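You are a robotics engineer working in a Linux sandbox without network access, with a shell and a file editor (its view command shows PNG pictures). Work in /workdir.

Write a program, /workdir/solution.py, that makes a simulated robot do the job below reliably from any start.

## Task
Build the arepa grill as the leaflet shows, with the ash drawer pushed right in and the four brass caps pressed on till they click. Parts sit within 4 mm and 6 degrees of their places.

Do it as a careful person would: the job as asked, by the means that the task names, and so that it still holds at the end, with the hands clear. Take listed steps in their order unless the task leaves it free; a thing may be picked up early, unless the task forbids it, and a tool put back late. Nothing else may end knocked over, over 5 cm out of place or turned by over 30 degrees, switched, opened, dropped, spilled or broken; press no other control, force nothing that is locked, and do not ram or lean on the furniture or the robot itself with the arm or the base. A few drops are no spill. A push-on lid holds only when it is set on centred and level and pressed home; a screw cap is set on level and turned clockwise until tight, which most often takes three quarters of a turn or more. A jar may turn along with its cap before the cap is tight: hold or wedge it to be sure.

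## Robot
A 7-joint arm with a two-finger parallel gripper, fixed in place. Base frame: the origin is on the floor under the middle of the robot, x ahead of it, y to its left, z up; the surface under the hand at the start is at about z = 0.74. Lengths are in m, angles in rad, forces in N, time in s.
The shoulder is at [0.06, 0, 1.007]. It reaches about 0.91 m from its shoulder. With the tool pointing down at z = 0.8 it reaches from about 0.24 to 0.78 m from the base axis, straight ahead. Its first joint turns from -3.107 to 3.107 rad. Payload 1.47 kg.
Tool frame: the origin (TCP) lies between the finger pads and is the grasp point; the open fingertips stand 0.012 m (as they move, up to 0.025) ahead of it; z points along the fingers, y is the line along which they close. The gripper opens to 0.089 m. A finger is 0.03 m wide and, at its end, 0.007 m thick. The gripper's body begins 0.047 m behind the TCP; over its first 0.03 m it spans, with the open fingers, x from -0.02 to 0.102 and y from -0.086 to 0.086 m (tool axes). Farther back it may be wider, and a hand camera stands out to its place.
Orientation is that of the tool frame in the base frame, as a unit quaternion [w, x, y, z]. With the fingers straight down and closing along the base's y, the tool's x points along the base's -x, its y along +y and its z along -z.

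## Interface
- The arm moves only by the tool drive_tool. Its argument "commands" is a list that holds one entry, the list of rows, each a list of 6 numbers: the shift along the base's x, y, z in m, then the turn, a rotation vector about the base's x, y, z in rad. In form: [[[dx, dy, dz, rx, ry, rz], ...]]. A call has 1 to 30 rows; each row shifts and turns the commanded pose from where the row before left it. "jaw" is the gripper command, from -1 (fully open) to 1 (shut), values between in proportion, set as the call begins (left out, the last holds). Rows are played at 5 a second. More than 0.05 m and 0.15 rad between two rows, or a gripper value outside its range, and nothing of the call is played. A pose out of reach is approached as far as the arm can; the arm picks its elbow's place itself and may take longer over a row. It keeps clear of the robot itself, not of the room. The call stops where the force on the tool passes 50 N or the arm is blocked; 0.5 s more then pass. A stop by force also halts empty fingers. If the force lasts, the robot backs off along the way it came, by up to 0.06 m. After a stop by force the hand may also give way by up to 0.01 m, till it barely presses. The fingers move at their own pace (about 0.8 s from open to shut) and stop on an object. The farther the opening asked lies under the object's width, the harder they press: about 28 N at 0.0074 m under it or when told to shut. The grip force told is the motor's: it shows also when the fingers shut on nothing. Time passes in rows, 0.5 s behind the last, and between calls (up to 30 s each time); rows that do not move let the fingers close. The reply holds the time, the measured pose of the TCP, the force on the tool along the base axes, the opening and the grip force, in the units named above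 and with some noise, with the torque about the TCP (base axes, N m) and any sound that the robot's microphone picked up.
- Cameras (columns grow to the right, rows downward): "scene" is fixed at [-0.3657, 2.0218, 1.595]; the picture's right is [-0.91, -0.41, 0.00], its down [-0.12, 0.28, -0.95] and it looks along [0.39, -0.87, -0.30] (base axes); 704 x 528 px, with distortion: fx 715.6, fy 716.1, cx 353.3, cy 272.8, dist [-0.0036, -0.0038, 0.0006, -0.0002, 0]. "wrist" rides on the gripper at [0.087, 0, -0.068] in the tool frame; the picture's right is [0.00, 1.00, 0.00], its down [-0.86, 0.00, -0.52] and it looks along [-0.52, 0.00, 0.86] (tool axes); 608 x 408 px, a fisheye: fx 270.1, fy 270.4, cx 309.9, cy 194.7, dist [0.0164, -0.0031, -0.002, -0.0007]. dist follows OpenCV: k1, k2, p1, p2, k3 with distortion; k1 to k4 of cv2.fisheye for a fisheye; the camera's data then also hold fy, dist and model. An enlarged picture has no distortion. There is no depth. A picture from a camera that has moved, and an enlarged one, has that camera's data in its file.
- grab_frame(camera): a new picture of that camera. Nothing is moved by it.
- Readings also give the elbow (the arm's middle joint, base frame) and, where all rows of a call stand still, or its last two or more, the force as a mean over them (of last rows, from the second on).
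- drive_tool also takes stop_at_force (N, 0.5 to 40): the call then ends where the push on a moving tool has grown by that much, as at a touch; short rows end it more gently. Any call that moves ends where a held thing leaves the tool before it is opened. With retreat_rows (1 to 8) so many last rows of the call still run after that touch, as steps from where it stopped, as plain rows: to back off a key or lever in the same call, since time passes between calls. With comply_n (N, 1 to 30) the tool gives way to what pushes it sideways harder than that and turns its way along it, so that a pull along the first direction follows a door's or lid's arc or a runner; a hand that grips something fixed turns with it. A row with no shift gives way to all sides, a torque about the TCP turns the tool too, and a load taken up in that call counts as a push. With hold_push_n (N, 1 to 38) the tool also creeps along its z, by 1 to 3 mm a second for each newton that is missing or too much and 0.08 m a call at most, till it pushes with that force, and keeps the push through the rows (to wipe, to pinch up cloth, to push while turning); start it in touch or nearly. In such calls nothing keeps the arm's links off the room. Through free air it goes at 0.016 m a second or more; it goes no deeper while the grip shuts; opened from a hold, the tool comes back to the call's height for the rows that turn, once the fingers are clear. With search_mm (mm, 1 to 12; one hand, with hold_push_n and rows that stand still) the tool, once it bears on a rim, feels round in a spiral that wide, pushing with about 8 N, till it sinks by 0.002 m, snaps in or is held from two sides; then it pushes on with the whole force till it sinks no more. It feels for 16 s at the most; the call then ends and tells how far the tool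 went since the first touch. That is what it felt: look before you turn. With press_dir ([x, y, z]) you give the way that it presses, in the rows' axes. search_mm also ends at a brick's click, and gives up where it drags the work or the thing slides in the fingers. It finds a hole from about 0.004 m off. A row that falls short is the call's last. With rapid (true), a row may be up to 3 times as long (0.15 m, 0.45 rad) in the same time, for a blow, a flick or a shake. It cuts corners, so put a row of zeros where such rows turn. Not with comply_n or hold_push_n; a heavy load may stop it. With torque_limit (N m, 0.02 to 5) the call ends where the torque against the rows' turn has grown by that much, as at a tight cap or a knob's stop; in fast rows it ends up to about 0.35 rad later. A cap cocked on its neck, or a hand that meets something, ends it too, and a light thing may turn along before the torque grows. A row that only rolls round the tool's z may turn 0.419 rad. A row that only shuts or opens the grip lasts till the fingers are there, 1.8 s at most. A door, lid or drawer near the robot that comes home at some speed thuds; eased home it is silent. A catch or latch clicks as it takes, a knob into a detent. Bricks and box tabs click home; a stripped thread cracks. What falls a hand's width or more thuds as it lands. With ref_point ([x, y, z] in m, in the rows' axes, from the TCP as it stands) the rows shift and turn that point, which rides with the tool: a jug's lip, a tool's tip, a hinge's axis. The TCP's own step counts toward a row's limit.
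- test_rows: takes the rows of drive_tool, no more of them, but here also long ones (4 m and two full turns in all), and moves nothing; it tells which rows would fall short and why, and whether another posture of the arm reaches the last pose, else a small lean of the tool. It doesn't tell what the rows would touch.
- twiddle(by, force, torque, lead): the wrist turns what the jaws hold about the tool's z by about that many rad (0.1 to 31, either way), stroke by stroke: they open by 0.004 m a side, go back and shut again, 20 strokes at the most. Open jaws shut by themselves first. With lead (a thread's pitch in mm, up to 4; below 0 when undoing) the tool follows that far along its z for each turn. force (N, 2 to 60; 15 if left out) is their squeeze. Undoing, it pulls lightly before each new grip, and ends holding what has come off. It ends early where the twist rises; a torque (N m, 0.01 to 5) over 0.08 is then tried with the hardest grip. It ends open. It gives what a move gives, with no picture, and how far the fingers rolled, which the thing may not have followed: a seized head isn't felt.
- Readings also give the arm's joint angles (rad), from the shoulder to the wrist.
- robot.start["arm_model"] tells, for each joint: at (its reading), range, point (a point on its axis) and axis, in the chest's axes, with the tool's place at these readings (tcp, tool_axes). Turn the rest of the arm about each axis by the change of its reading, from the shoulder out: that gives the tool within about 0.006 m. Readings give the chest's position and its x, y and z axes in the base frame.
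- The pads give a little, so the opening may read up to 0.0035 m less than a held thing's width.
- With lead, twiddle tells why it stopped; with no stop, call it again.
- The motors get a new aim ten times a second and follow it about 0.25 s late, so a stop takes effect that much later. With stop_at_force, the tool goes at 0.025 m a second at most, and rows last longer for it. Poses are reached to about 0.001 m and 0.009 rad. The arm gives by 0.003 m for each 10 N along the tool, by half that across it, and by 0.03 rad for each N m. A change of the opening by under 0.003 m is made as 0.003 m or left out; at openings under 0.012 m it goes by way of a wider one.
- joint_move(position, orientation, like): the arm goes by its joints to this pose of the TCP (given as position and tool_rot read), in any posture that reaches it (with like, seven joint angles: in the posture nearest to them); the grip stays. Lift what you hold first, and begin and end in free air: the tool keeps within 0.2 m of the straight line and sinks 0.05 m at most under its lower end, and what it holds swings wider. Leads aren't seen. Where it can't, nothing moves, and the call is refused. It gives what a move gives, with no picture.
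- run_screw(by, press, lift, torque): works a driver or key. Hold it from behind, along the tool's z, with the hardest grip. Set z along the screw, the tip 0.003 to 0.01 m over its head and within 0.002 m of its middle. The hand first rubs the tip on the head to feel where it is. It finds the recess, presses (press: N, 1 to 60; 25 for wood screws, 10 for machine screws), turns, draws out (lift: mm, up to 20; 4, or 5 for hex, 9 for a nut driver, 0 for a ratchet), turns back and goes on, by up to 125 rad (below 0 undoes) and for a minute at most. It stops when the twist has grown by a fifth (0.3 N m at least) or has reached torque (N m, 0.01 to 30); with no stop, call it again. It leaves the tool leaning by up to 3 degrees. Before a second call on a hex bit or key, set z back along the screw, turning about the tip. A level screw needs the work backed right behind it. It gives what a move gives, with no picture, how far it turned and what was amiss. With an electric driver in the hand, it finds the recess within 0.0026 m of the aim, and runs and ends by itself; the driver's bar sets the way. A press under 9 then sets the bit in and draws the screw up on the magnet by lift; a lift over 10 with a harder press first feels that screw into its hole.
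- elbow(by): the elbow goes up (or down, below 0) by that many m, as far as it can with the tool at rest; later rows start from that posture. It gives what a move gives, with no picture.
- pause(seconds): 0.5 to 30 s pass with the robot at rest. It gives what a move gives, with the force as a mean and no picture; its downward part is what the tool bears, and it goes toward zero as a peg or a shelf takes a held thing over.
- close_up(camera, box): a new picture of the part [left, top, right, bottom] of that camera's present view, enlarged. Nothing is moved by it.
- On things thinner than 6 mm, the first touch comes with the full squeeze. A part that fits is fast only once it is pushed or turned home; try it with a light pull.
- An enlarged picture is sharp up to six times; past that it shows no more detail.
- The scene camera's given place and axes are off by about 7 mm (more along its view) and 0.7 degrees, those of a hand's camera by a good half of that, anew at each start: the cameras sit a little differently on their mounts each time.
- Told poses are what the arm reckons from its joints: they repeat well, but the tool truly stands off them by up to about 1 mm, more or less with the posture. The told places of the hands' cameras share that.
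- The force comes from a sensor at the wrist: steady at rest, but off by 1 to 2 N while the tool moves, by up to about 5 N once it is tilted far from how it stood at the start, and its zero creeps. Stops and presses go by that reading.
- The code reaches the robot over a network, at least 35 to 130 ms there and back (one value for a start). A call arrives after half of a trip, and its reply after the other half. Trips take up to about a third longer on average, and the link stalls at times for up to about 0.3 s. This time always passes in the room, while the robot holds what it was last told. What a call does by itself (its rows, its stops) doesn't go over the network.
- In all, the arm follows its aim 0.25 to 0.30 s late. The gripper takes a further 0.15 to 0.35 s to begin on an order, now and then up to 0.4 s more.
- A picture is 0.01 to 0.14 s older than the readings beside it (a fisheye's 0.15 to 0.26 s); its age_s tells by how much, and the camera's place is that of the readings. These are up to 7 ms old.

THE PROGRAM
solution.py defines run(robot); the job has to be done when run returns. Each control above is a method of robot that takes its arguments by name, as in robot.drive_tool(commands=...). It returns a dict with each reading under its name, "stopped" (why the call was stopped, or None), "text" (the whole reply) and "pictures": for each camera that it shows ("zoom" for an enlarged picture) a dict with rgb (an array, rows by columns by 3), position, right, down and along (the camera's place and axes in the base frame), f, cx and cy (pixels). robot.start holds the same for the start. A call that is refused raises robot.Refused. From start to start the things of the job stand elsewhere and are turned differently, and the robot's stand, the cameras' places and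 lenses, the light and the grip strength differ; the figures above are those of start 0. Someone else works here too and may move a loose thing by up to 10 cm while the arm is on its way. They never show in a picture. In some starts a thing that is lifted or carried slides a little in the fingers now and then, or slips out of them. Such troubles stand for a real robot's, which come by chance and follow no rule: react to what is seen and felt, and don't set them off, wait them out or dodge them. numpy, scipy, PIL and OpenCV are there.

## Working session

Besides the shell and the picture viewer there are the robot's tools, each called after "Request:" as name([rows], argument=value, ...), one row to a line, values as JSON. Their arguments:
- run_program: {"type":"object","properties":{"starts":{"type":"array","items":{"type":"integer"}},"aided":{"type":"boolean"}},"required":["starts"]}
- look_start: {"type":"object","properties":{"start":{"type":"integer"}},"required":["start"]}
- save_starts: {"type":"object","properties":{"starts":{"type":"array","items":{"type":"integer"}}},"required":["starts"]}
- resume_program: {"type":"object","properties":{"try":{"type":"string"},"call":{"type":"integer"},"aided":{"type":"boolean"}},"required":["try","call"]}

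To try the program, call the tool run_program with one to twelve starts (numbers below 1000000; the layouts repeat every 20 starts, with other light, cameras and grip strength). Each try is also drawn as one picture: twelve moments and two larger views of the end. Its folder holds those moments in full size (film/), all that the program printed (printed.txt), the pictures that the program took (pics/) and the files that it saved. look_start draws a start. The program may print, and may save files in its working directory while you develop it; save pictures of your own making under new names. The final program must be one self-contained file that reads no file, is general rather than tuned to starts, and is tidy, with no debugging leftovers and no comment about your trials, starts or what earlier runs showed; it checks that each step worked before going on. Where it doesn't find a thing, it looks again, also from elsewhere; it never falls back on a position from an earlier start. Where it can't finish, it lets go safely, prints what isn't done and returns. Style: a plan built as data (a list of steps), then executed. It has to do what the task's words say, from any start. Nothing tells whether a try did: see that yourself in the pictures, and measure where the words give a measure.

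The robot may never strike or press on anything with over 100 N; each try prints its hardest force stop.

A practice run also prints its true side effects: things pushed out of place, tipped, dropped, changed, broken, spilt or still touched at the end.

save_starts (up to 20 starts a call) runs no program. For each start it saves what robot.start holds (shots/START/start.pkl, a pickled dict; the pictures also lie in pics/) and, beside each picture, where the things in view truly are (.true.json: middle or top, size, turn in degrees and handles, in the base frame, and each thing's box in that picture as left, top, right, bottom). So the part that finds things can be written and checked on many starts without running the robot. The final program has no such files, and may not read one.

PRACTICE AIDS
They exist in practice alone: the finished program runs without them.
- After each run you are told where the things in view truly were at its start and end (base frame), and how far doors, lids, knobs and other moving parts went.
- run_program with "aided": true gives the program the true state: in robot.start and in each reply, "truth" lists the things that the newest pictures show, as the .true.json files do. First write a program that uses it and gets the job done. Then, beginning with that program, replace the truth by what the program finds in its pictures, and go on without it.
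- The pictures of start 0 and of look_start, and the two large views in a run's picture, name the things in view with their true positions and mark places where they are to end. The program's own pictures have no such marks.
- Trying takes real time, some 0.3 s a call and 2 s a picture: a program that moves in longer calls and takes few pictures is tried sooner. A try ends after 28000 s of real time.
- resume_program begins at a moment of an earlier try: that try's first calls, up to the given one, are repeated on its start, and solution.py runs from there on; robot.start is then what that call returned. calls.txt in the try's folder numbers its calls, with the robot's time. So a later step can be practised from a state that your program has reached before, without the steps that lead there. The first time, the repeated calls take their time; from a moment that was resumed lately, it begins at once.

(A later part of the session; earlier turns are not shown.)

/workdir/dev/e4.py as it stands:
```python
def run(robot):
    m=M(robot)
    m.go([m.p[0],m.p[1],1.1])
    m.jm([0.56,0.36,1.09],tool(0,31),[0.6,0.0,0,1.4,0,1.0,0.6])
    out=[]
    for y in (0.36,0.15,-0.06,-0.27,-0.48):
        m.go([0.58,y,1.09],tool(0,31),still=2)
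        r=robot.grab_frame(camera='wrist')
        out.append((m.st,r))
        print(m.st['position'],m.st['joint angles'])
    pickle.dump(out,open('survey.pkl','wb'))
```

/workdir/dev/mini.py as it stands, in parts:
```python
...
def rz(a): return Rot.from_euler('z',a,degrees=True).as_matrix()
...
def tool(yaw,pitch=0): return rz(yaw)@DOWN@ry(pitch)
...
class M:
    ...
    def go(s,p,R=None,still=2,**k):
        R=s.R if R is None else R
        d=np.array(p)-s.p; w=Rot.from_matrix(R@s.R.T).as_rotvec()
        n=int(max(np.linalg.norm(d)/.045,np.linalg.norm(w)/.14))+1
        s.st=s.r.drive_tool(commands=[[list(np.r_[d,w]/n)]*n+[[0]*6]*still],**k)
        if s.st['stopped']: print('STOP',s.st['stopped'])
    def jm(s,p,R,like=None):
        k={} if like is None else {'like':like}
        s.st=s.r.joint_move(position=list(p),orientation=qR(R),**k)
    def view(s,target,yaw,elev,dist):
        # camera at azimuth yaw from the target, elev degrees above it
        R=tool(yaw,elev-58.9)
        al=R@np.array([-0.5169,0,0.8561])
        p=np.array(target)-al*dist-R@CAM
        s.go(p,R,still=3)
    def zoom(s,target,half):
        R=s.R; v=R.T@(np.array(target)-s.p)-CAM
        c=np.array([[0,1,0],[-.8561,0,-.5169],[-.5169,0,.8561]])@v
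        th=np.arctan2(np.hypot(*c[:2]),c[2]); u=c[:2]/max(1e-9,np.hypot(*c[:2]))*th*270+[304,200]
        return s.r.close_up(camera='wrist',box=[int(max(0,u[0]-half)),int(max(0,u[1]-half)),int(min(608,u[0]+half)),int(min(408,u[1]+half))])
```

View /workdir/pics/m.png

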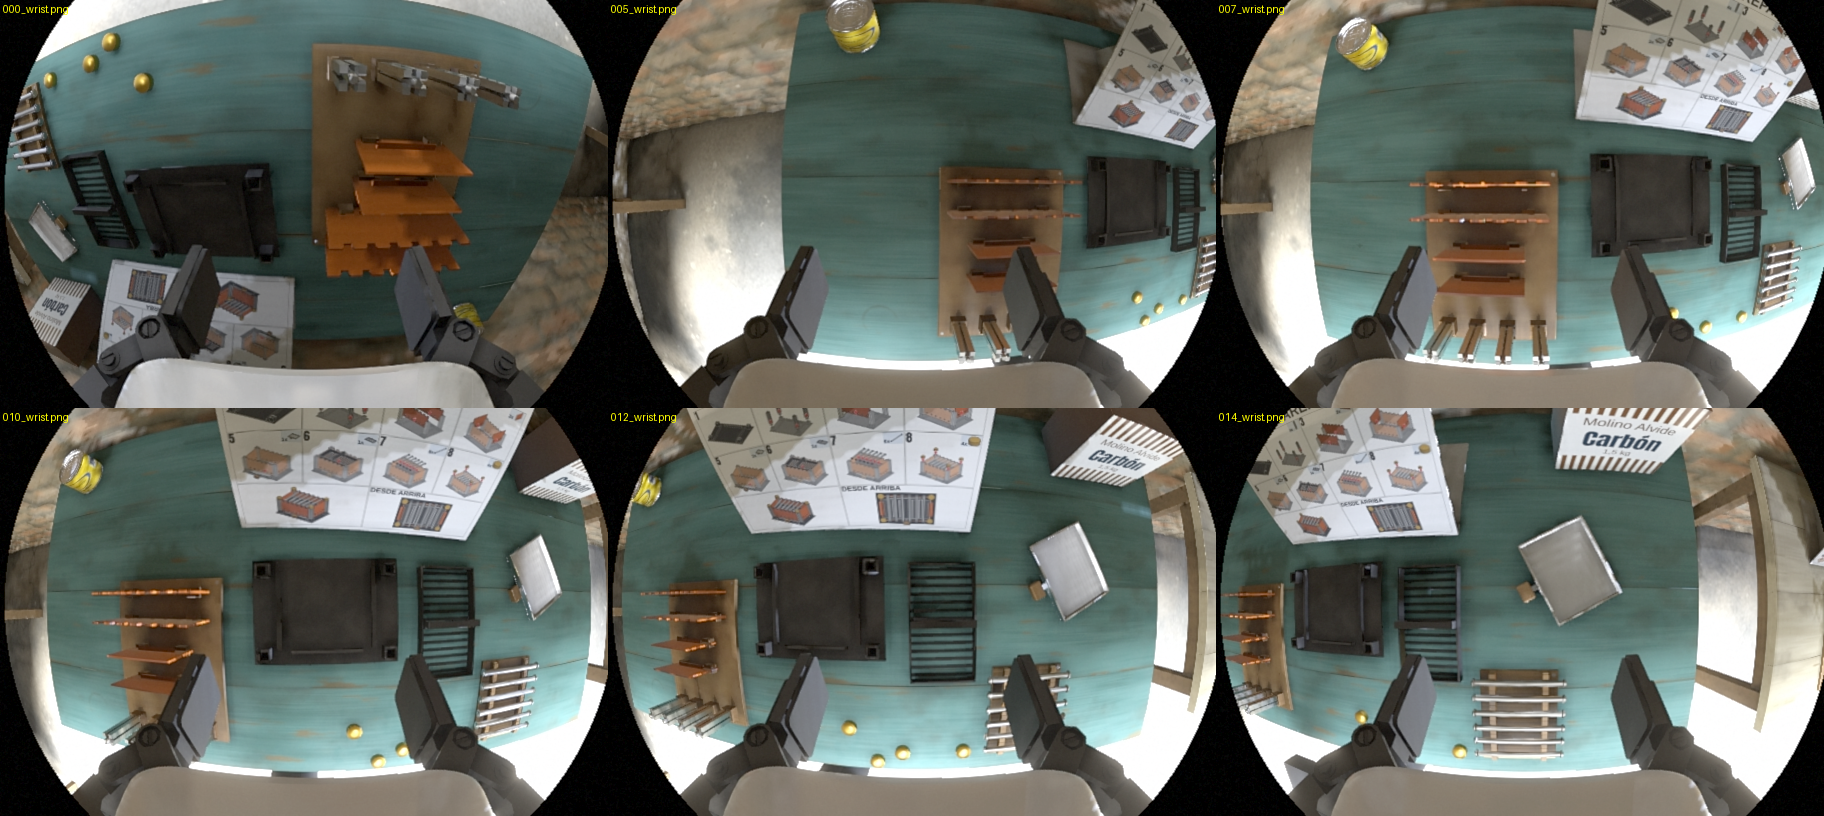

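```bash
cd /workdir; mkdir -p src; cat > src/10_geom.py <<'E'
"""Builds the arepa grill.

The hand camera surveys the bench, and solid models of the kit's parts are fitted to the edges in
its pictures. The steps of the leaflet are listed in PLAN; each is carried out, checked by sight or
by feel, and tried again where the check fails. Poses are 4 x 4 matrices, lengths are in metres,
except in the parts' models, which are written in millimetres.
"""
import heapq
import itertools
from collections import namedtuple
from functools import lru_cache

import cv2
import numpy as np
from scipy import ndimage
from scipy.spatial import ConvexHull
from scipy.spatial.transform import Rotation

MM = 0.001
DEG = np.pi / 180


# ---------------------------------------------------------------------------------------- poses

def shift(x=0.0, y=0.0, z=0.0):
    pose = np.eye(4)
    pose[:3, 3] = x, y, z
    return pose


def turn(x=0.0, y=0.0, z=0.0):
    pose = np.eye(4)
    pose[:3, :3] = cv2.Rodrigues(np.array([x, y, z], float))[0]
    return pose


def twist(six):
    return shift(*six[:3]) @ turn(*six[3:6])


def flat(x, y, z, yaw):
    return shift(x, y, z) @ turn(z=yaw)


def inv(pose):
    return np.linalg.inv(pose)


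def apply(pose, points):
    return np.asarray(points, float) @ pose[:3, :3].T + pose[:3, 3]


def wrap(angle, period=2 * np.pi):
    return (angle + period / 2) % period - period / 2


def yaw_of(pose):
    return np.arctan2(pose[1, 0], pose[0, 0])


def tilt_of(pose):
    return np.arccos(np.clip(pose[2, 2], -1, 1))


def unit(vectors):
    return vectors / np.maximum(np.linalg.norm(vectors, axis=-1, keepdims=True), 1e-12)


def step_between(start, end):
    """The shift and the turn, along the base's axes, that lead from one pose to another."""
    spin = Rotation.from_matrix(end[:3, :3] @ start[:3, :3].T).as_rotvec()
    return np.r_[end[:3, 3] - start[:3, 3], spin]


def stepped(pose, step):
    moved = turn(*step[3:]) @ pose
    moved[:3, 3] = pose[:3, 3] + step[:3]
    return moved


def apart(one, other):
    """The distance and the angle between two poses."""
    step = step_between(one, other)
    return np.linalg.norm(step[:3]), np.linalg.norm(step[3:])


# --------------------------------------------------------------------------------------- solids

def box(x, y, z):
    """The corners of a box; each side is a (from, to) pair or a half width."""
    spans = [(-side, side) if np.isscalar(side) else side for side in (x, y, z)]
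    return np.array(list(itertools.product(*spans)), float)


def lathe(*rings, sides=24):
    """The corners of a solid that is round about z; each ring is (radius, height)."""
    angles = np.arange(sides) * 2 * np.pi / sides
    return np.array([(r * np.cos(a), r * np.sin(a), z) for r, z in rings for a in angles])


def mirrored(solids, axes):
    for axis in axes:
        solids = solids + [s * np.where(np.arange(3) == "xyz".index(axis), -1, 1) for s in solids]
    return solids


class Shape:
    """A union of convex solids, each given by its corners in millimetres."""

    def __init__(self, solids):
        self.solids = [solid * MM for solid in solids]
        self.corners = np.vstack(self.solids)
        planes, edges, sides, self.first_plane = [], [], [], []
        first_corner = 0
        for solid in self.solids:
            hull = ConvexHull(solid)
            same = np.abs(hull.equations[:, None] - hull.equations[None]).max(axis=2) < 1e-6
            kept, face = np.unique(same.argmax(axis=1), return_inverse=True)
            for i, k in itertools.product(range(len(face)), range(3)):
                j = hull.neighbors[i, k]
                if i < j and face[i] != face[j]:
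                    edges.append(first_corner + np.delete(hull.simplices[i], k))
                    sides.append((len(planes) + face[i], len(planes) + face[j]))
            self.first_plane.append(len(planes))
            planes.extend(hull.equations[kept])
            first_corner += len(solid)
        self.planes, self.edges, self.sides = np.array(planes), np.array(edges), np.array(sides)
        self.middle = (self.corners.min(axis=0) + self.corners.max(axis=0)) / 2
        self.radius = np.linalg.norm(self.corners - self.middle, axis=1).max()

    def cast(self, eye, rays):
        """How far each unit ray from the eye runs to the shape, and the normal that it meets."""
        depth, normal = np.full(len(rays), np.inf), np.zeros((len(rays), 3))
        near = np.flatnonzero(np.linalg.norm(np.cross(rays, self.middle - eye), axis=1) < self.radius)
        if len(near):
            slope = rays[near] @ self.planes[:, :3].T
            slope[np.abs(slope) < 1e-12] = 1e-12
            run = -(self.planes[:, :3] @ eye + self.planes[:, 3]) / slope
            inward = np.where(slope < 0, run, -np.inf)
            enter = np.maximum.reduceat(inward, self.first_plane, axis=1)
            leave = np.minimum.reduceat(np.where(slope > 0, run, np.inf), self.first_plane, axis=1)
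            depth[near] = np.where((enter < leave) & (enter > 0), enter, np.inf).min(axis=1)
            normal[near] = self.planes[(inward == depth[near, None]).argmax(axis=1), :3]
        return depth, normal

    def edge_samples(self, eye, spacing):
        """Places along the outlines and creases that face the eye: edge numbers and fractions."""
        facing = (self.planes[:, :3] @ eye + self.planes[:, 3] > 0)[self.sides]
        crease = np.einsum("ij,ij->i", *self.planes[self.sides.T, :3]) < 0.9
        chosen = np.flatnonzero((facing[:, 0] != facing[:, 1]) | (facing.all(axis=1) & crease))
        ends = self.corners[self.edges[chosen]]
        counts = np.round(np.linalg.norm(ends[:, 1] - ends[:, 0], axis=1) / spacing + 0.25).astype(int)
        fractions = [(np.arange(n) + 0.5) / max(n, 1) for n in counts]
        return np.repeat(chosen, counts), np.concatenate(fractions)

E
cat > src/30_vision.py <<'E'

# ------------------------------------------------------------------------------------- pictures

class View:
    """One picture, with its lens, its told place, and the hand as it stood then."""

    def __init__(self, picture, tool, opening, mount_error):
        self.rgb = np.asarray(picture["rgb"])
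        self.focal = np.array([picture["f"], picture.get("fy", picture["f"])])
        self.centre = np.array([picture["cx"], picture["cy"]])
        self.fisheye = np.array(picture["dist"]) if picture.get("model") == "fisheye" else None
        self.told = shift(*picture["position"])
        axes = np.column_stack([picture["right"], picture["down"], picture["along"]])
        self.told[:3, :3] = Rotation.from_matrix(axes).as_matrix()
        self.pose = self.told @ mount_error
        self.tool, self.opening = tool, opening
        smooth = cv2.GaussianBlur(self.rgb.astype(np.float32), (0, 0), 0.7)
        self.slopes = [cv2.Sobel(smooth, -1, *order, scale=1 / 8) for order in ((1, 0), (0, 1))]

    def lens(self, points):
        """The pixels of points that are given in the camera's axes."""
        if self.fisheye is None:
            return points[..., :2] / np.maximum(points[..., 2:], 1e-4) * self.focal + self.centre
        across = np.maximum(np.hypot(points[..., 0], points[..., 1]), 1e-12)
        angle = np.arctan2(across, points[..., 2])
        bent = angle * np.polyval(np.r_[self.fisheye[::-1], 1], np.minimum(angle, 1.4) ** 2)
        return points[..., :2] * (bent / across)[..., None] * self.focal + self.centre

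    def project(self, points):
        return self.lens(apply(inv(self.pose), points))

    def shows(self, pixels, margin=4):
        size = np.array(self.rgb.shape[1::-1])
        inside = ((pixels > margin) & (pixels < size - 1 - margin)).all(axis=-1)
        if self.fisheye is not None:
            inside &= np.linalg.norm(pixels - self.centre, axis=-1) < 0.47 * size[0]
        return inside

    def first_hits(self, rays, things):
        """Depth and normal where rays from the camera meet the hand or the (shape, pose) things."""
        depth, normal = np.full(len(rays), np.inf), np.zeros((len(rays), 3))
        for shape, pose in [*things, (finger_shape(round(self.opening, 3)), self.tool)]:
            far, facing = shape.cast(apply(inv(pose), self.pose[:3, 3]), rays @ pose[:3, :3])
            nearer = far < depth
            depth[nearer], normal[nearer] = far[nearer], facing[nearer] @ pose[:3, :3].T
        return depth, normal


def sample(image, pixels):
    """The image's values at an array of pixel places."""
    grid = pixels.reshape(len(pixels), -1, 2).astype(np.float32)
    values = cv2.remap(image, grid, None, cv2.INTER_LINEAR, borderMode=cv2.BORDER_REPLICATE)
    return values.reshape(pixels.shape[:-1] + image.shape[2:])


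class Trace:
    """The edges of a posed shape that a view should show, and the picture's edges beside them."""

    PITCH = 9

    def __init__(self, view, shape, pose, others):
        self.view = view
        eye = view.pose[:3, 3]
        pixel = np.linalg.norm(apply(pose, shape.middle) - eye) / view.focal[0]
        edge, fraction = shape.edge_samples(apply(inv(pose), eye), self.PITCH * pixel)
        ends = shape.corners[shape.edges[edge]]
        along = unit(ends[:, 1] - ends[:, 0]) @ pose[:3, :3].T
        local = ends[:, 0] + (ends[:, 1] - ends[:, 0]) * fraction[:, None]
        points = apply(pose, local)
        pixels = view.project(points)
        aside = np.cross(along, unit(points - eye))
        kept = np.flatnonzero(view.shows(pixels) & (np.linalg.norm(aside, axis=1) > 0.25))
        sight = points[kept] - eye
        distance = np.linalg.norm(sight, axis=1)
        (left, left_face), (right, right_face) = (
            view.first_hits(unit(sight + side * unit(aside[kept])), [(shape, pose), *others])
            for side in (-0.02 * MM, 0.02 * MM))
        unhidden = np.minimum(left, right) > distance - 0.5 * MM
        stands_out = np.maximum(left, right) > distance + 0.7 * MM
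        kept = kept[unhidden & (stands_out | ((left_face * right_face).sum(axis=1) < 0.9))]
        self.edge, self.fraction = edge[kept], fraction[kept]
        self.local, self.pixels = local[kept], pixels[kept]
        self.tangent = unit(view.project(points[kept] + 0.1 * MM * along[kept]) - self.pixels)
        self.normal = self.tangent[:, ::-1] * [1, -1]

    def offsets(self, camera_from_shape):
        """How far each sample moves across its edge, in pixels, with the shape posed otherwise."""
        return ((self.view.lens(apply(camera_from_shape, self.local)) - self.pixels) * self.normal).sum(axis=1)

    def scan(self, reach):
        """For each sample and each offset up to reach: how surely, and just where, an edge runs."""
        across = np.arange(-reach, reach + 1)
        grid = (self.pixels[:, None, None] + across[:, None, None] * self.normal[:, None, None]
                + np.linspace(-4.5, 4.5, 7)[:, None] * self.tangent[:, None, None])
        slope_x, slope_y = (sample(slope, grid) for slope in self.view.slopes)
        cos, sin = self.normal.T.astype(np.float32)[:, :, None, None, None]
        power = ((cos * slope_x + sin * slope_y).mean(axis=2) ** 2).sum(axis=2)
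        clutter = ((cos * slope_y - sin * slope_x) ** 2).mean(axis=2).sum(axis=2)
        clutter = ndimage.uniform_filter1d(clutter, 3, axis=1)
        size = np.sqrt(power)
        before, after = np.roll(size, 1, axis=1), np.roll(size, -1, axis=1)
        peak = (size > before) & (size >= after)
        peak[:, [0, -1]] = False
        sure = peak * power / (power + 2 * clutter + 0.3)
        sure *= size / (ndimage.maximum_filter1d(size, 7, axis=1) + 1e-6)
        place = across + peak * 0.5 * (after - before) / np.maximum(2 * size - before - after, 1e-6)
        return sure ** 2, place


Fit = namedtuple("Fit", "pose support samples")


def align(traces, placings, spread, search=True):
    """Finds the numbers that lay the traces on the pictures' edges.

    placings(numbers) gives each trace's shape in its camera's axes, and spread tells how far each
    number is expected to be off zero. Returns the numbers and, for each sample, how well an edge
    bears it out.
    """
    free = np.flatnonzero(spread)
    basis = np.diag(spread)[free]

    def offsets(scaled):
        return np.concatenate([t.offsets(p) for t, p in zip(traces, placings(scaled @ basis))])

    rates = np.column_stack([offsets(0.01 * row) / 0.01 for row in np.eye(len(free))])
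    swing = np.percentile(np.linalg.norm(rates, axis=1), 90)
    reach = int(np.clip(2.2 * swing + 4, 6, 70)) if search else 5
    sure, place = (np.vstack(part) for part in zip(*(t.scan(reach) for t in traces)))
    rows = np.arange(len(sure))
    best = np.zeros(len(free))
    if search:
        rng = np.random.default_rng(0)
        few = rows[::len(rows) // 500 + 1]
        seeds, width = best[None], 1.0
        while True:
            blur = max(1.0, width * swing / (9 if len(free) <= 3 else 5))
            bell = -np.arange(-3 * int(blur), 3 * int(blur) + 1) ** 2 / (2 * blur ** 2)
            field = np.exp(ndimage.grey_dilation(np.log(sure[few] + 1e-6), structure=bell[None]))
            field[:, [0, -1]] = 0
            tries = np.vstack([seeds, rng.choice(seeds, 2000) + width * rng.standard_normal((2000, len(free)))])
            columns = np.clip(np.rint(tries @ rates[few].T).astype(int) + reach, 0, 2 * reach)
            merit = field[np.arange(len(few)), columns].mean(axis=1) * np.exp(-0.01 * (tries ** 2).sum(axis=1))
            seeds = tries[np.argsort(-merit)[:20]]
            if width * swing < 1.5:
                break
            width *= 0.45
        best = seeds[0]
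    for blur in (1.5, 1.2, 1.0, 0.8, 0.7, 0.7):
        miss = place - offsets(best)[:, None]
        pull = sure * np.exp(-miss ** 2 / (2 * blur ** 2))
        nearest = pull.argmax(axis=1)
        weight = pull[rows, nearest]
        stiffness = (rates.T * weight) @ rates + np.eye(len(free))
        best = best + np.linalg.solve(stiffness, rates.T @ (weight * miss[rows, nearest]) - best)
    borne = (sure * (np.abs(place - offsets(best)[:, None]) < 1.5)).max(axis=1)
    return best @ basis, np.minimum(borne / 0.4, 1)


def fit(shape, pose, views, spread, others=(), pivot=None, search=True):
    """Moves a shape, from the given pose, onto its edges in the views.

    spread gives the expected shifts and turns along the axes of pivot, a frame within the shape.
    """
    pivot = np.eye(4) if pivot is None else pivot
    borne = np.zeros(0)
    for scale in (1.0, 0.25, 0.0) if search else (0.0,):
        traces = [t for t in (Trace(view, shape, pose, others) for view in views) if len(t.local)]
        if sum(len(t.local) for t in traces) < 8:
            return Fit(pose, 0.0, 0)

        def moved(numbers):
            return pose @ pivot @ twist(numbers) @ inv(pivot)

        numbers, borne = align(traces, lambda n: [inv(t.view.pose) @ moved(n) for t in traces],
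                               np.asarray(spread) * (scale or 0.25), search=scale > 0)
        pose = moved(numbers)
    return Fit(pose, borne.mean(), len(borne))

E
cat > src/20_models.py <<'E'

FINGER_REACH = ([0, 8, 31, 45, 67, 89], [24.5, 25, 25, 23.5, 19.5, 12])


def fingertip(opening):
    """How far the fingertips stand ahead of the TCP."""
    return np.interp(opening / MM, *FINGER_REACH) * MM


@lru_cache(maxsize=None)
def finger_shape(opening):
    """The fingers and the front of the gripper, a little oversize, in the tool's axes."""
    inner, tip = opening / MM / 2 - 0.7, fingertip(opening) / MM + 1
    links = np.vstack([box(19, (inner, inner + 24), (tip - 44, tip - 36)), box(20, (8, 88), (-50, -45))])
    finger = [box(16.5, (inner, inner + 9), (tip - 18, tip)), box(17, (inner, inner + 16), (tip - 44, tip - 15)), links]
    return Shape(mirrored(finger, "y") + [box(29, 60, (-90, -46))])

E
cat > dev/tools.py <<'E'
import glob,json,pickle,sys
from PIL import Image
for _f in sorted(glob.glob('/workdir/src/*.py')): exec(open(_f).read())
np.set_printoptions(precision=4,suppress=True,linewidth=160)
NOM=shift(0.0868,0,-0.0671); NOM[:3,:3]=np.array([[0,1,0],[-.8561,0,-.5169],[-.5169,0,.8561]]).T
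def load(png,opening=0.0888,err=np.eye(4)):
    p=json.load(open(png[:-4]+'.json')); p['rgb']=np.array(Image.open(png).convert('RGB'))
    v=View(p,None,opening,err); v.tool=v.told@inv(NOM); return v
def draw(view,things,others=(),k=1.5,crop=None):
    im=(255*(view.rgb/255.)**0.7).astype(np.uint8); im=cv2.resize(im,None,fx=k,fy=k,interpolation=cv2.INTER_CUBIC)
    for i,(s,p) in enumerate(things):
        t=Trace(view,s,p,list(others)+[x for j,x in enumerate(things) if j!=i])
        if not len(t.local): continue
        sure,place=t.scan(5); b=(sure*(np.abs(place)<1.5)).max(axis=1)
        for u,bb,tg in zip(t.pixels,b,t.tangent):
            a=((u+.5)*k-.5)
            cv2.line(im,tuple(np.rint((a-tg*1.5)*16).astype(int)),tuple(np.rint((a+tg*1.5)*16).astype(int)),(0,255,0) if bb>.25 else (255,0,0),1,cv2.LINE_AA,4)
    return im
def sheet(ims,cols,out='pics/m.png'):
    h=max(i.shape[0] for i in ims);w=max(i.shape[1] for i in ims)
    o=np.zeros((h*((len(ims)+cols-1)//cols),w*cols,3),np.uint8)
    for n,i in enumerate(ims): o[n//cols*h:n//cols*h+i.shape[0],n%cols*w:n%cols*w+i.shape[1]]=i
    Image.fromarray(o).save(out)
def pfit(build,dims,free,poses,views,pspread,err=np.eye(4),espread=np.zeros(6),perview=np.zeros(6),blurs=(4,4,3,3,2,2,1.5,1,1,.8),others=(),which=None):
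    """parametric fit. poses: list of object poses; which: list of (view idx,pose idx)"""
    dims=dict(dims); poses=[p.copy() for p in poses]; pv=np.zeros((len(views),6))
    which=which or [(i,j) for i in range(len(views)) for j in range(len(poses))]
    for blur in blurs:
        sh=Shape(build(**dims))
        for v,d in zip(views,pv): v.pose=v.told@err@twist(d)
        tr=[(i,j,Trace(views[i],sh,poses[j],list(others)+[(sh,p) for jj,p in enumerate(poses) if jj!=j and (i,jj) in which])) for i,j in which]
        tr=[x for x in tr if len(x[2].local)]
        sp=np.r_[np.ones(len(free))*2,np.tile(pspread,len(poses)),espread,np.tile(perview,len(views))]
        a=len(free);b=a+6*len(poses)
        def off(x):
            d=dict(dims)
            for n,v in zip(free,x): d[n]+=v
            C=np.vstack(build(**d))*MM; o=[]
            for i,j,t in tr:
                e=C[sh.edges[t.edge]]; t.local=e[:,0]+(e[:,1]-e[:,0])*t.fraction[:,None]
                o.append(t.offsets(inv(views[i].told@err@twist(x[b:b+6])@twist(pv[i]+x[b+6+6*i:b+12+6*i]))@poses[j]@twist(x[a+6*j:a+6*j+6])))
            return np.concatenate(o)
        fr=np.flatnonzero(sp); J=np.column_stack([off(np.eye(len(sp))[i]*sp[i]*.01)/.01 for i in fr])
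        sure,place=(np.vstack(p) for p in zip(*(t.scan(int(3*blur)+2) for _,_,t in tr)))
        pull=sure*np.exp(-place**2/2/blur**2); n=pull.argmax(1); r=np.arange(len(n)); w=pull[r,n]; m=place[r,n]
        cur=np.r_[np.zeros(b+6),pv.ravel()][fr]/sp[fr]
        H=(J.T*w)@J+np.eye(len(fr)); x=np.zeros(len(sp)); x[fr]=np.linalg.solve(H,J.T@(w*m)-cur)*sp[fr]
        for nn,v in zip(free,x): dims[nn]+=v
        poses=[p@twist(x[a+6*j:a+6*j+6]) for j,p in enumerate(poses)]; err=err@twist(x[b:b+6]); pv+=x[b+6:].reshape(-1,6)
    for v,d in zip(views,pv): v.pose=v.told@err@twist(d)
    sd=np.sqrt(np.diag(np.linalg.inv(H)))[:a]*2*.5
    print(' '.join(f'{k}={dims[k]:.2f}({s:.2f})' for k,s in zip(free,sd)),'| rms %.2f w %.2f n %d'%(np.sqrt((w*m*m).sum()/w.sum()),w.mean(),len(w)))
    for p in poses: print('  pose',p[:3,3],Rotation.from_matrix(p[:3,:3]).as_euler('xyz',degrees=True).round(2))
    return dims,poses,err
E
cat > dev/m1.py <<'E'
exec(open('dev/tools.py').read())
R='runs/003_start6/pics/'
def base(sx=105,sy=70,so=12.5,si=8.5,zt=34,zp=14,zb=10,ri=77,ro=82,rz=24,ry1=63,ry0=-70,bx=56,by0=63.5,by1=68.5,bz=24,X=125,Y=90):
    s=[box((sx-so,sx+so),(sy+si,sy+so),(zp,zt)),box((sx-so,sx+so),(sy-so,sy-si),(zp,zt)),box((sx-so,sx-si),(sy-si,sy+si),(zp,zt)),box((sx+si,sx+so),(sy-si,sy+si),(zp,zt))]
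    return [box(X,Y,(zb,zp)),box(bx,(by0,by1),(zp,bz))]+mirrored(s,'xy')+mirrored([box((ri,ro),(ry0,ry1),(zp,rz))],'x')
import inspect
dd=lambda f:{k:float(v.default) for k,v in inspect.signature(f).parameters.items()}
if __name__=='__main__':
    vs=[load(R+f'{n:03d}_zoom.png') for n in (10,12,15,48)]
    P=flat(.387,.029,.74,-88*DEG); sh=Shape(base())
    import time
    for v in vs:
        t=time.time();f=fit(sh,P,[v],[.006,.006,.004,0,0,.02]); print(f.pose[:3,3],yaw_of(f.pose)/DEG,f.support,f.samples,time.time()-t)
    tr=[Trace(v,sh,P,[]) for v in vs]
    n,b=align(tr,lambda n:[inv(t.view.told@twist(n))@P for t in tr],np.r_[[.004]*3,[.007]*3]); print(n,b.mean())
    d,ps,err=pfit(base,dd(base),[k for k in dd(base) if k not in('X','zt')],[P],[.002,.002,.0005,0,0,.01],twist(n),np.r_[[.003]*3,[.007]*3])
    print(step_between(np.eye(4),err)); np.save('dev/err6.npy',err)
    d,ps,err=pfit(base,d,[k for k in dd(base) if k not in('X','zt')],ps,[.002,.002,.0005,0,0,.01],err,perview=np.r_[[.0005]*3,[.002]*3],blurs=(2,1.5,1,1,1))
    sheet([draw(v,[(Shape(base(**d)),ps[0])],k=1.3) for v in vs[:2]],2)
E
python3 dev/m1.py
```

```text
[0.3864 0.0288 0.7381] -88.49947697572802 0.5256331 629 0.1677107810974121
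[0.387  0.0294 0.7383] -88.46093576041552 0.53067595 704 0.15129613876342773
[0.3872 0.0285 0.738 ] -88.37002719399868 0.54795694 683 0.12946343421936035
[0.3874 0.0268 0.7381] -88.23773044266896 0.5335701 333 0.0683741569519043
[ 0.0003  0.0007 -0.0011 -0.003   0.0001 -0.0053] 0.49025172Traceback (most recent call last):
  File "/workdir/dev/m1.py", line 16, in <module>
    d,ps,err=pfit(base,dd(base),[k for k in dd(base) if k not in('X','zt')],[P],[.002,.002,.0005,0,0,.01],twist(n),np.r_[[.003]*3,[.007]*3])
             ~~~~^^^^^^^^^^^^^^^^^^^^^^^^^^^^^^^^^^^^^^^^^^^^^^^^^^^^^^^^^^^^^^^^^^^^^^^^^^^^^^^^^^^^^^^^^^^^^^^^^^^^^^^^^^^^^^^^^^^^^^^^^^^
  File "<string>", line 30, in pfit
AttributeError: 'float' object has no attribute 'told'
```

View /workdir/pics/m.png

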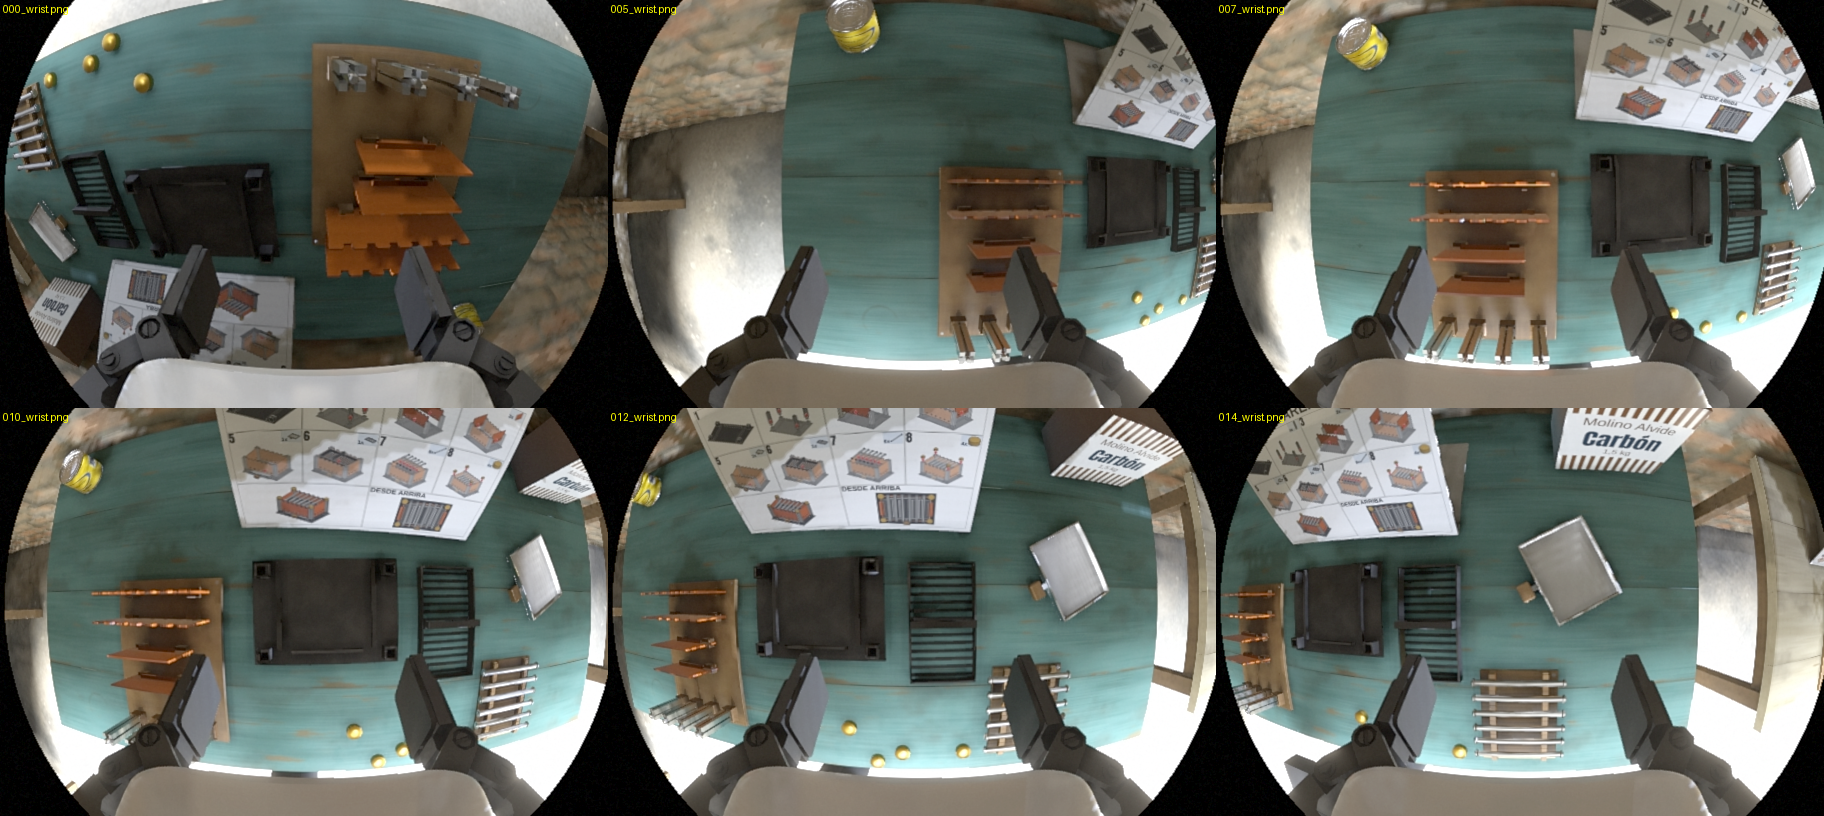

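```bash
cd /workdir; sed -i 's/\[P\],\[.002/[P],vs,[.002/; s/,ps,\[.002/,ps,vs,[.002/' dev/m1.py; python3 dev/m1.py | tail -6
```

```text
[ 0.0003  0.0007 -0.0011 -0.003   0.0001 -0.0053] 0.49025172
sx=105.26(0.03) sy=70.18(0.02) so=11.07(0.01) si=8.14(0.03) zp=11.79(0.04) zb=7.98(0.07) ri=75.97(0.03) ro=83.24(0.03) rz=19.88(0.05) ry1=62.28(0.09) ry0=-77.29(0.33) bx=60.07(0.11) by0=63.21(0.04) by1=67.92(0.04) bz=21.62(0.07) Y=89.69(0.03) | rms 0.41 w 0.59 n 2499
  pose [0.3867 0.0293 0.7395] [  0.     0.   -88.13]
[ 0.002  -0.0015  0.0022 -0.0041 -0.0036 -0.0074]
sx=105.25(0.02) sy=70.17(0.02) so=11.06(0.01) si=8.16(0.03) zp=11.78(0.04) zb=8.01(0.07) ri=75.95(0.02) ro=83.21(0.03) rz=19.85(0.05) ry1=62.26(0.09) ry0=-77.41(0.32) bx=60.04(0.10) by0=63.25(0.04) by1=67.94(0.04) bz=21.67(0.07) Y=89.66(0.03) | rms 0.32 w 0.66 n 2500
  pose [0.3871 0.0294 0.7396] [  0.     0.   -88.12]
```

View /workdir/pics/m.png

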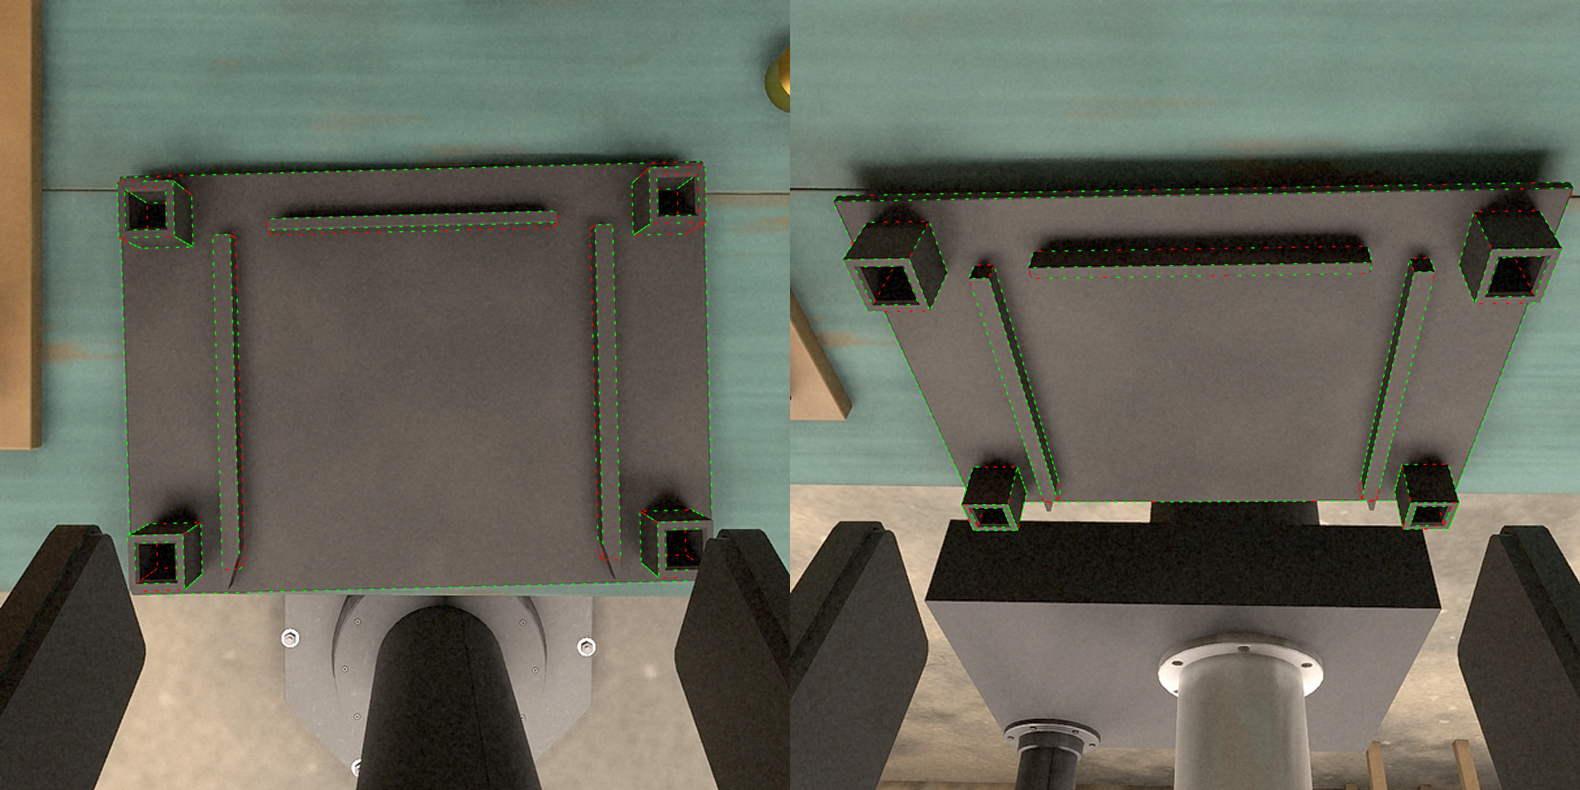

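```bash
cd /workdir
cat > dev/m2.py <<'E'
__name__='x';exec(open('dev/m1.py').read())
vs=[load(R+f'{n:03d}_zoom.png') for n in (10,12,15,48)]
d=dict(sx=105,sy=70,so=11,si=8.15,zt=34,zp=12,zb=8,ri=75.8,ro=83,rz=20,ry1=62,ry0=-74,bx=60,by0=63,by1=68,bz=22,X=124.8,Y=89.6)
d,ps,err=pfit(base,d,[k for k in d if k not in('sx','sy','zt')],[flat(.387,.029,.74,-88.1*DEG)],vs,[.002,.002,.0001,0,0,.01],np.load('dev/err6.npy'),np.r_[[.003]*3,[.007]*3],blurs=(2,1.5,1,1,1))
print(step_between(np.eye(4),err));np.save('dev/err6.npy',err)
V=lambda n:load(R+f'{n:03d}_zoom.png',err=err)
def bp(v,u,axis,val):
    r=v.pose[:3,:3]@np.r_[(np.array(u)-v.centre)/v.focal,1]; e=v.pose[:3,3]; return e+r*(val-e[axis])/r[axis]
def loc(P,v,us,z): print(np.array([apply(inv(P),bp(v,u,2,z))*1000 for u in us]).round(1).tolist())
print('drawer');P=flat(.633,-.408,.74,-5*DEG); v=V(40)
loc(P,v,[(751-608,772-608),(1126-608,807-608),(1094-608,1118-608),(721-608,1079-608)],.756); loc(P,v,[(906-608,701-608),(983-608,709-608),(978-608,765-608),(930-608,765-608),(949-608,768-608)],.757)
print('grate');P=flat(.623,-.084,.74,-84*DEG); v=V(35)
loc(P,v,[(1305-1216,195),(1743-1216,147),(1767-1216,386),(1332-1216,433)],.760); loc(P,v,[(1509-1216,170),(1535-1216,167),(1562-1216,413)],.784); loc(P,v,[(x-1216,300) for x in (1346,1358,1375,1386,1403,1415,1432,1443,1460,1472,1489,1500,1574,1586,1716,1728)],.744)
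print('holder');P=flat(.417,-.368,.74,0); v=V(45)
loc(P,v,[(118,1353-1216),(519,1353-1216),(517,1663-1216),(117,1660-1216)],.75); loc(P,v,[(113,1386-1216),(131,1410-1216),(523,1604-1216),(503,1629-1216)],.768); loc(P,v,[(148,1307-1216),(129,1317-1216),(166,1322-1216),(136,1500-1216),(160,1500-1216),(147,1707-1216)],.765)
print('rack');P=flat(.385,.315,.74,0)
loc(P,V(23),[(1019-608,1318-1216),(986-608,1592-1216)],.75);loc(P,V(25),[(1245-1216,1320-1216)],.75)
loc(P,V(29),[(248,92),(259,92),(246,489),(405,94),(415,94),(88,0),(79,82),(79,135),(79,168),(78,226),(77,262),(77,318),(76,350),(76,410),(76,442),(75,500),(75,532),(74,596)],.844)
E
python3 dev/m2.py
cat > dev/e5.py <<'E'
def run(robot):
    m=M(robot)
    def jaw(j,n=1):
        m.st=robot.drive_tool(commands=[[[0]*6]*n],jaw=j)
    def show(t): print(t,m.st['position'],m.st['grip_width'],m.st.get('mean force',m.st['wrist_force']),m.st['wrist_torque'],m.st['stopped'] or '',[ (k,v) for k,v in m.st.items() if k not in robot.start and k[:6] not in('mean f','joints','stoppe')])
    sc=robot.start['pictures']['scene']
    def szoom(P,h):
        v=np.array(P)-sc['position']; u=np.array([v@sc['right'],v@sc['down']])/(v@sc['along'])*sc['f']+[sc['cx'],sc['cy']]
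        return robot.close_up(camera='scene',box=[int(u[0]-h),int(u[1]-h),int(u[0]+h),int(u[1]+h)])
    def tr(r,n): print([(t['centre'],t['yaw'],t['tilt']) for t in r['truth'] if n in t['name']])
    m.jm([0.45,-0.1,1.0],tool(0),[-0.2,0.2,0,1.4,0,1.5,0])
    S=[0.4605,-0.0733,0.774]
    m.view(S,0,90,0.15); m.zoom(S,40)
    m.view(S,0,55,0.15); m.zoom(S,40)
    C=[0.31,-0.05,0.76]; m.view(C,0,85,0.18); m.zoom(C,70)
    # panels held and shown to the scene camera
    jaw(0.5)
    for x in (0.485,0.589):
        m.go([x,0.315,0.96],tool(-90)); show('free'); m.go([x,0.315,0.84],tool(-90)); jaw(1); show('grip')
        m.go([x,0.315,0.99],tool(-90),still=4); show('lift')
        m.go([0.5,0.15,0.99],tool(-90)); robot.grab_frame(camera='wrist')
        m.go([0.5,0.15,0.99],tool(-130)); szoom([0.5,0.15,0.95],90)
        if x<.5:
            m.go([0.5,0.15,0.99],tool(-52)); szoom([0.5,0.15,0.95],70)
            m.go([0.5,0.15,0.99],tool(30)); szoom([0.5,0.15,0.95],70)
        m.go([x,0.315,0.99],tool(-90));m.go([x,0.315,0.99],tool(-90)); m.go([x,0.315,0.88],tool(-90)); m.go([x,0.315,0.84],tool(-90),stop_at_force=10); show('back'); jaw(0.5)
        m.go([x,0.315,0.96],tool(-90))
    m.go([0.55,-0.3,0.96],tool(0))
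    c=np.array([0.633,-0.408,0.749]); k=c+rz(-5)@[-0.04,0.078,0.002]
    R=tool(-5,30); p=k-R[:,2]*0.025
    m.go(p+[0,0,0.1],R); show('above'); m.go(p,R,stop_at_force=6); show('at'); jaw(1,1); show('grip')
    m.go(p+[0,0,0.06],R,still=4); show('lift'); tr(robot.grab_frame(camera='wrist'),'drawer')
    R=tool(-95,30); k=c+rz(-95)@[-0.04,0.078,0.002];p=k-R[:,2]*0.025
    m.go(p+[0,0,0.06],R);m.go(p,R,stop_at_force=8); show('down'); jaw(0.5); m.go(p+[0,0,0.1],R)
    t=[t for t in robot.grab_frame(camera='wrist')['truth'] if 'drawer' in t['name']][0]
    k=np.array(t['centre'])+rz(t['yaw'])@[0,-0.069,0]
    R=tool(t['yaw']+90,25); p=k-R[:,2]*0.025+[0,0,0.0]
    jaw(0);m.go(p+[0,0,0.1],R); show('above'); m.go(p,R,stop_at_force=6); show('at'); jaw(1,1); show('grip')
    m.go(p+[0,0,0.06],R,still=4); show('lift'); tr(szoom(c,60),'drawer')
    m.go(p+[0,0.1,0.12],R);m.go(p+[0,0,0.06],R,still=4); show('lift'); tr(robot.grab_frame(camera='wrist'),'drawer')
E
cat dev/mini.py dev/e5.py > solution.py
```

```text
so=11.04(0.01) si=8.12(0.03) zp=11.82(0.03) zb=7.97(0.06) ri=75.80(0.02) ro=83.05(0.03) rz=19.88(0.05) ry1=62.14(0.09) ry0=-74.81(0.35) bx=59.93(0.11) by0=63.08(0.04) by1=67.77(0.03) bz=21.60(0.06) X=124.71(0.03) Y=89.48(0.02) | rms 0.44 w 0.62 n 2495
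  pose [0.3867 0.0293 0.7395] [  0.     0.   -88.12]
[ 0.002  -0.0016  0.0029 -0.0046 -0.0035 -0.0075]
drawer
[[73.3, -43.9, 16.0], [-75.2, -43.4, 16.0], [-74.2, 79.9, 16.0], [74.4, 78.5, 16.0]]
[[14.7, -76.8, 17.0], [-15.6, -76.4, 17.0], [-15.7, -54.4, 17.0], [3.0, -52.7, 17.0], [-4.5, -52.2, 17.0]]
grate
[[-102.5, 54.6, 20.0], [100.9, 56.0, 20.0], [101.3, -54.8, 20.0], [-101.6, -56.6, 20.0]]
[[-6.3, 51.1, 44.0], [4.6, 51.2, 44.0], [5.5, -52.1, 44.0]]
[[-94.6, 4.5, 4.0], [-88.7, 3.9, 4.0], [-80.3, 3.1, 4.0], [-74.9, 2.5, 4.0], [-66.5, 1.7, 4.0], [-60.6, 1.1, 4.0], [-52.3, 0.2, 4.0], [-46.9, -0.3, 4.0], [-38.5, -1.2, 4.0], [-32.6, -1.8, 4.0], [-24.3, -2.6, 4.0], [-18.9, -3.1, 4.0], [17.4, -6.8, 4.0], [23.3, -7.4, 4.0], [86.9, -13.8, 4.0], [92.8, -14.4, 4.0]]
holder
[[87.4, -66.1, 10.0], [-86.5, -66.7, 10.0], [-86.7, 67.6, 10.0], [87.5, 67.6, 10.0]]
[[82.4, -47.8, 28.0], [75.1, -38.2, 28.0], [-82.3, 38.6, 28.0], [-74.4, 48.7, 28.0]]
[[69.4, -80.6, 25.0], [77.2, -76.5, 25.0], [62.1, -74.5, 25.0], [74.1, -2.2, 25.0], [64.3, -2.2, 25.0], [69.3, 82.3, 25.0]]
rack
[[-28.8, -120.5, 10.0], [-31.2, 108.5, 10.0]]
[[277.2, -119.7, 10.0]]
[[148.9, -63.6, 104.0], [145.4, -63.6, 104.0], [148.4, 63.9, 104.0], [98.5, -63.5, 104.0], [95.2, -63.6, 104.0], [200.3, -92.4, 104.0], [203.0, -66.2, 104.0], [202.8, -49.2, 104.0], [202.7, -38.7, 104.0], [202.9, -20.1, 104.0], [203.1, -8.5, 104.0], [203.0, 9.4, 104.0], [203.2, 19.7, 104.0], [203.1, 38.9, 104.0], [203.0, 49.1, 104.0], [203.1, 67.8, 104.0], [203.1, 78.0, 104.0], [203.2, 98.6, 104.0]]
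```

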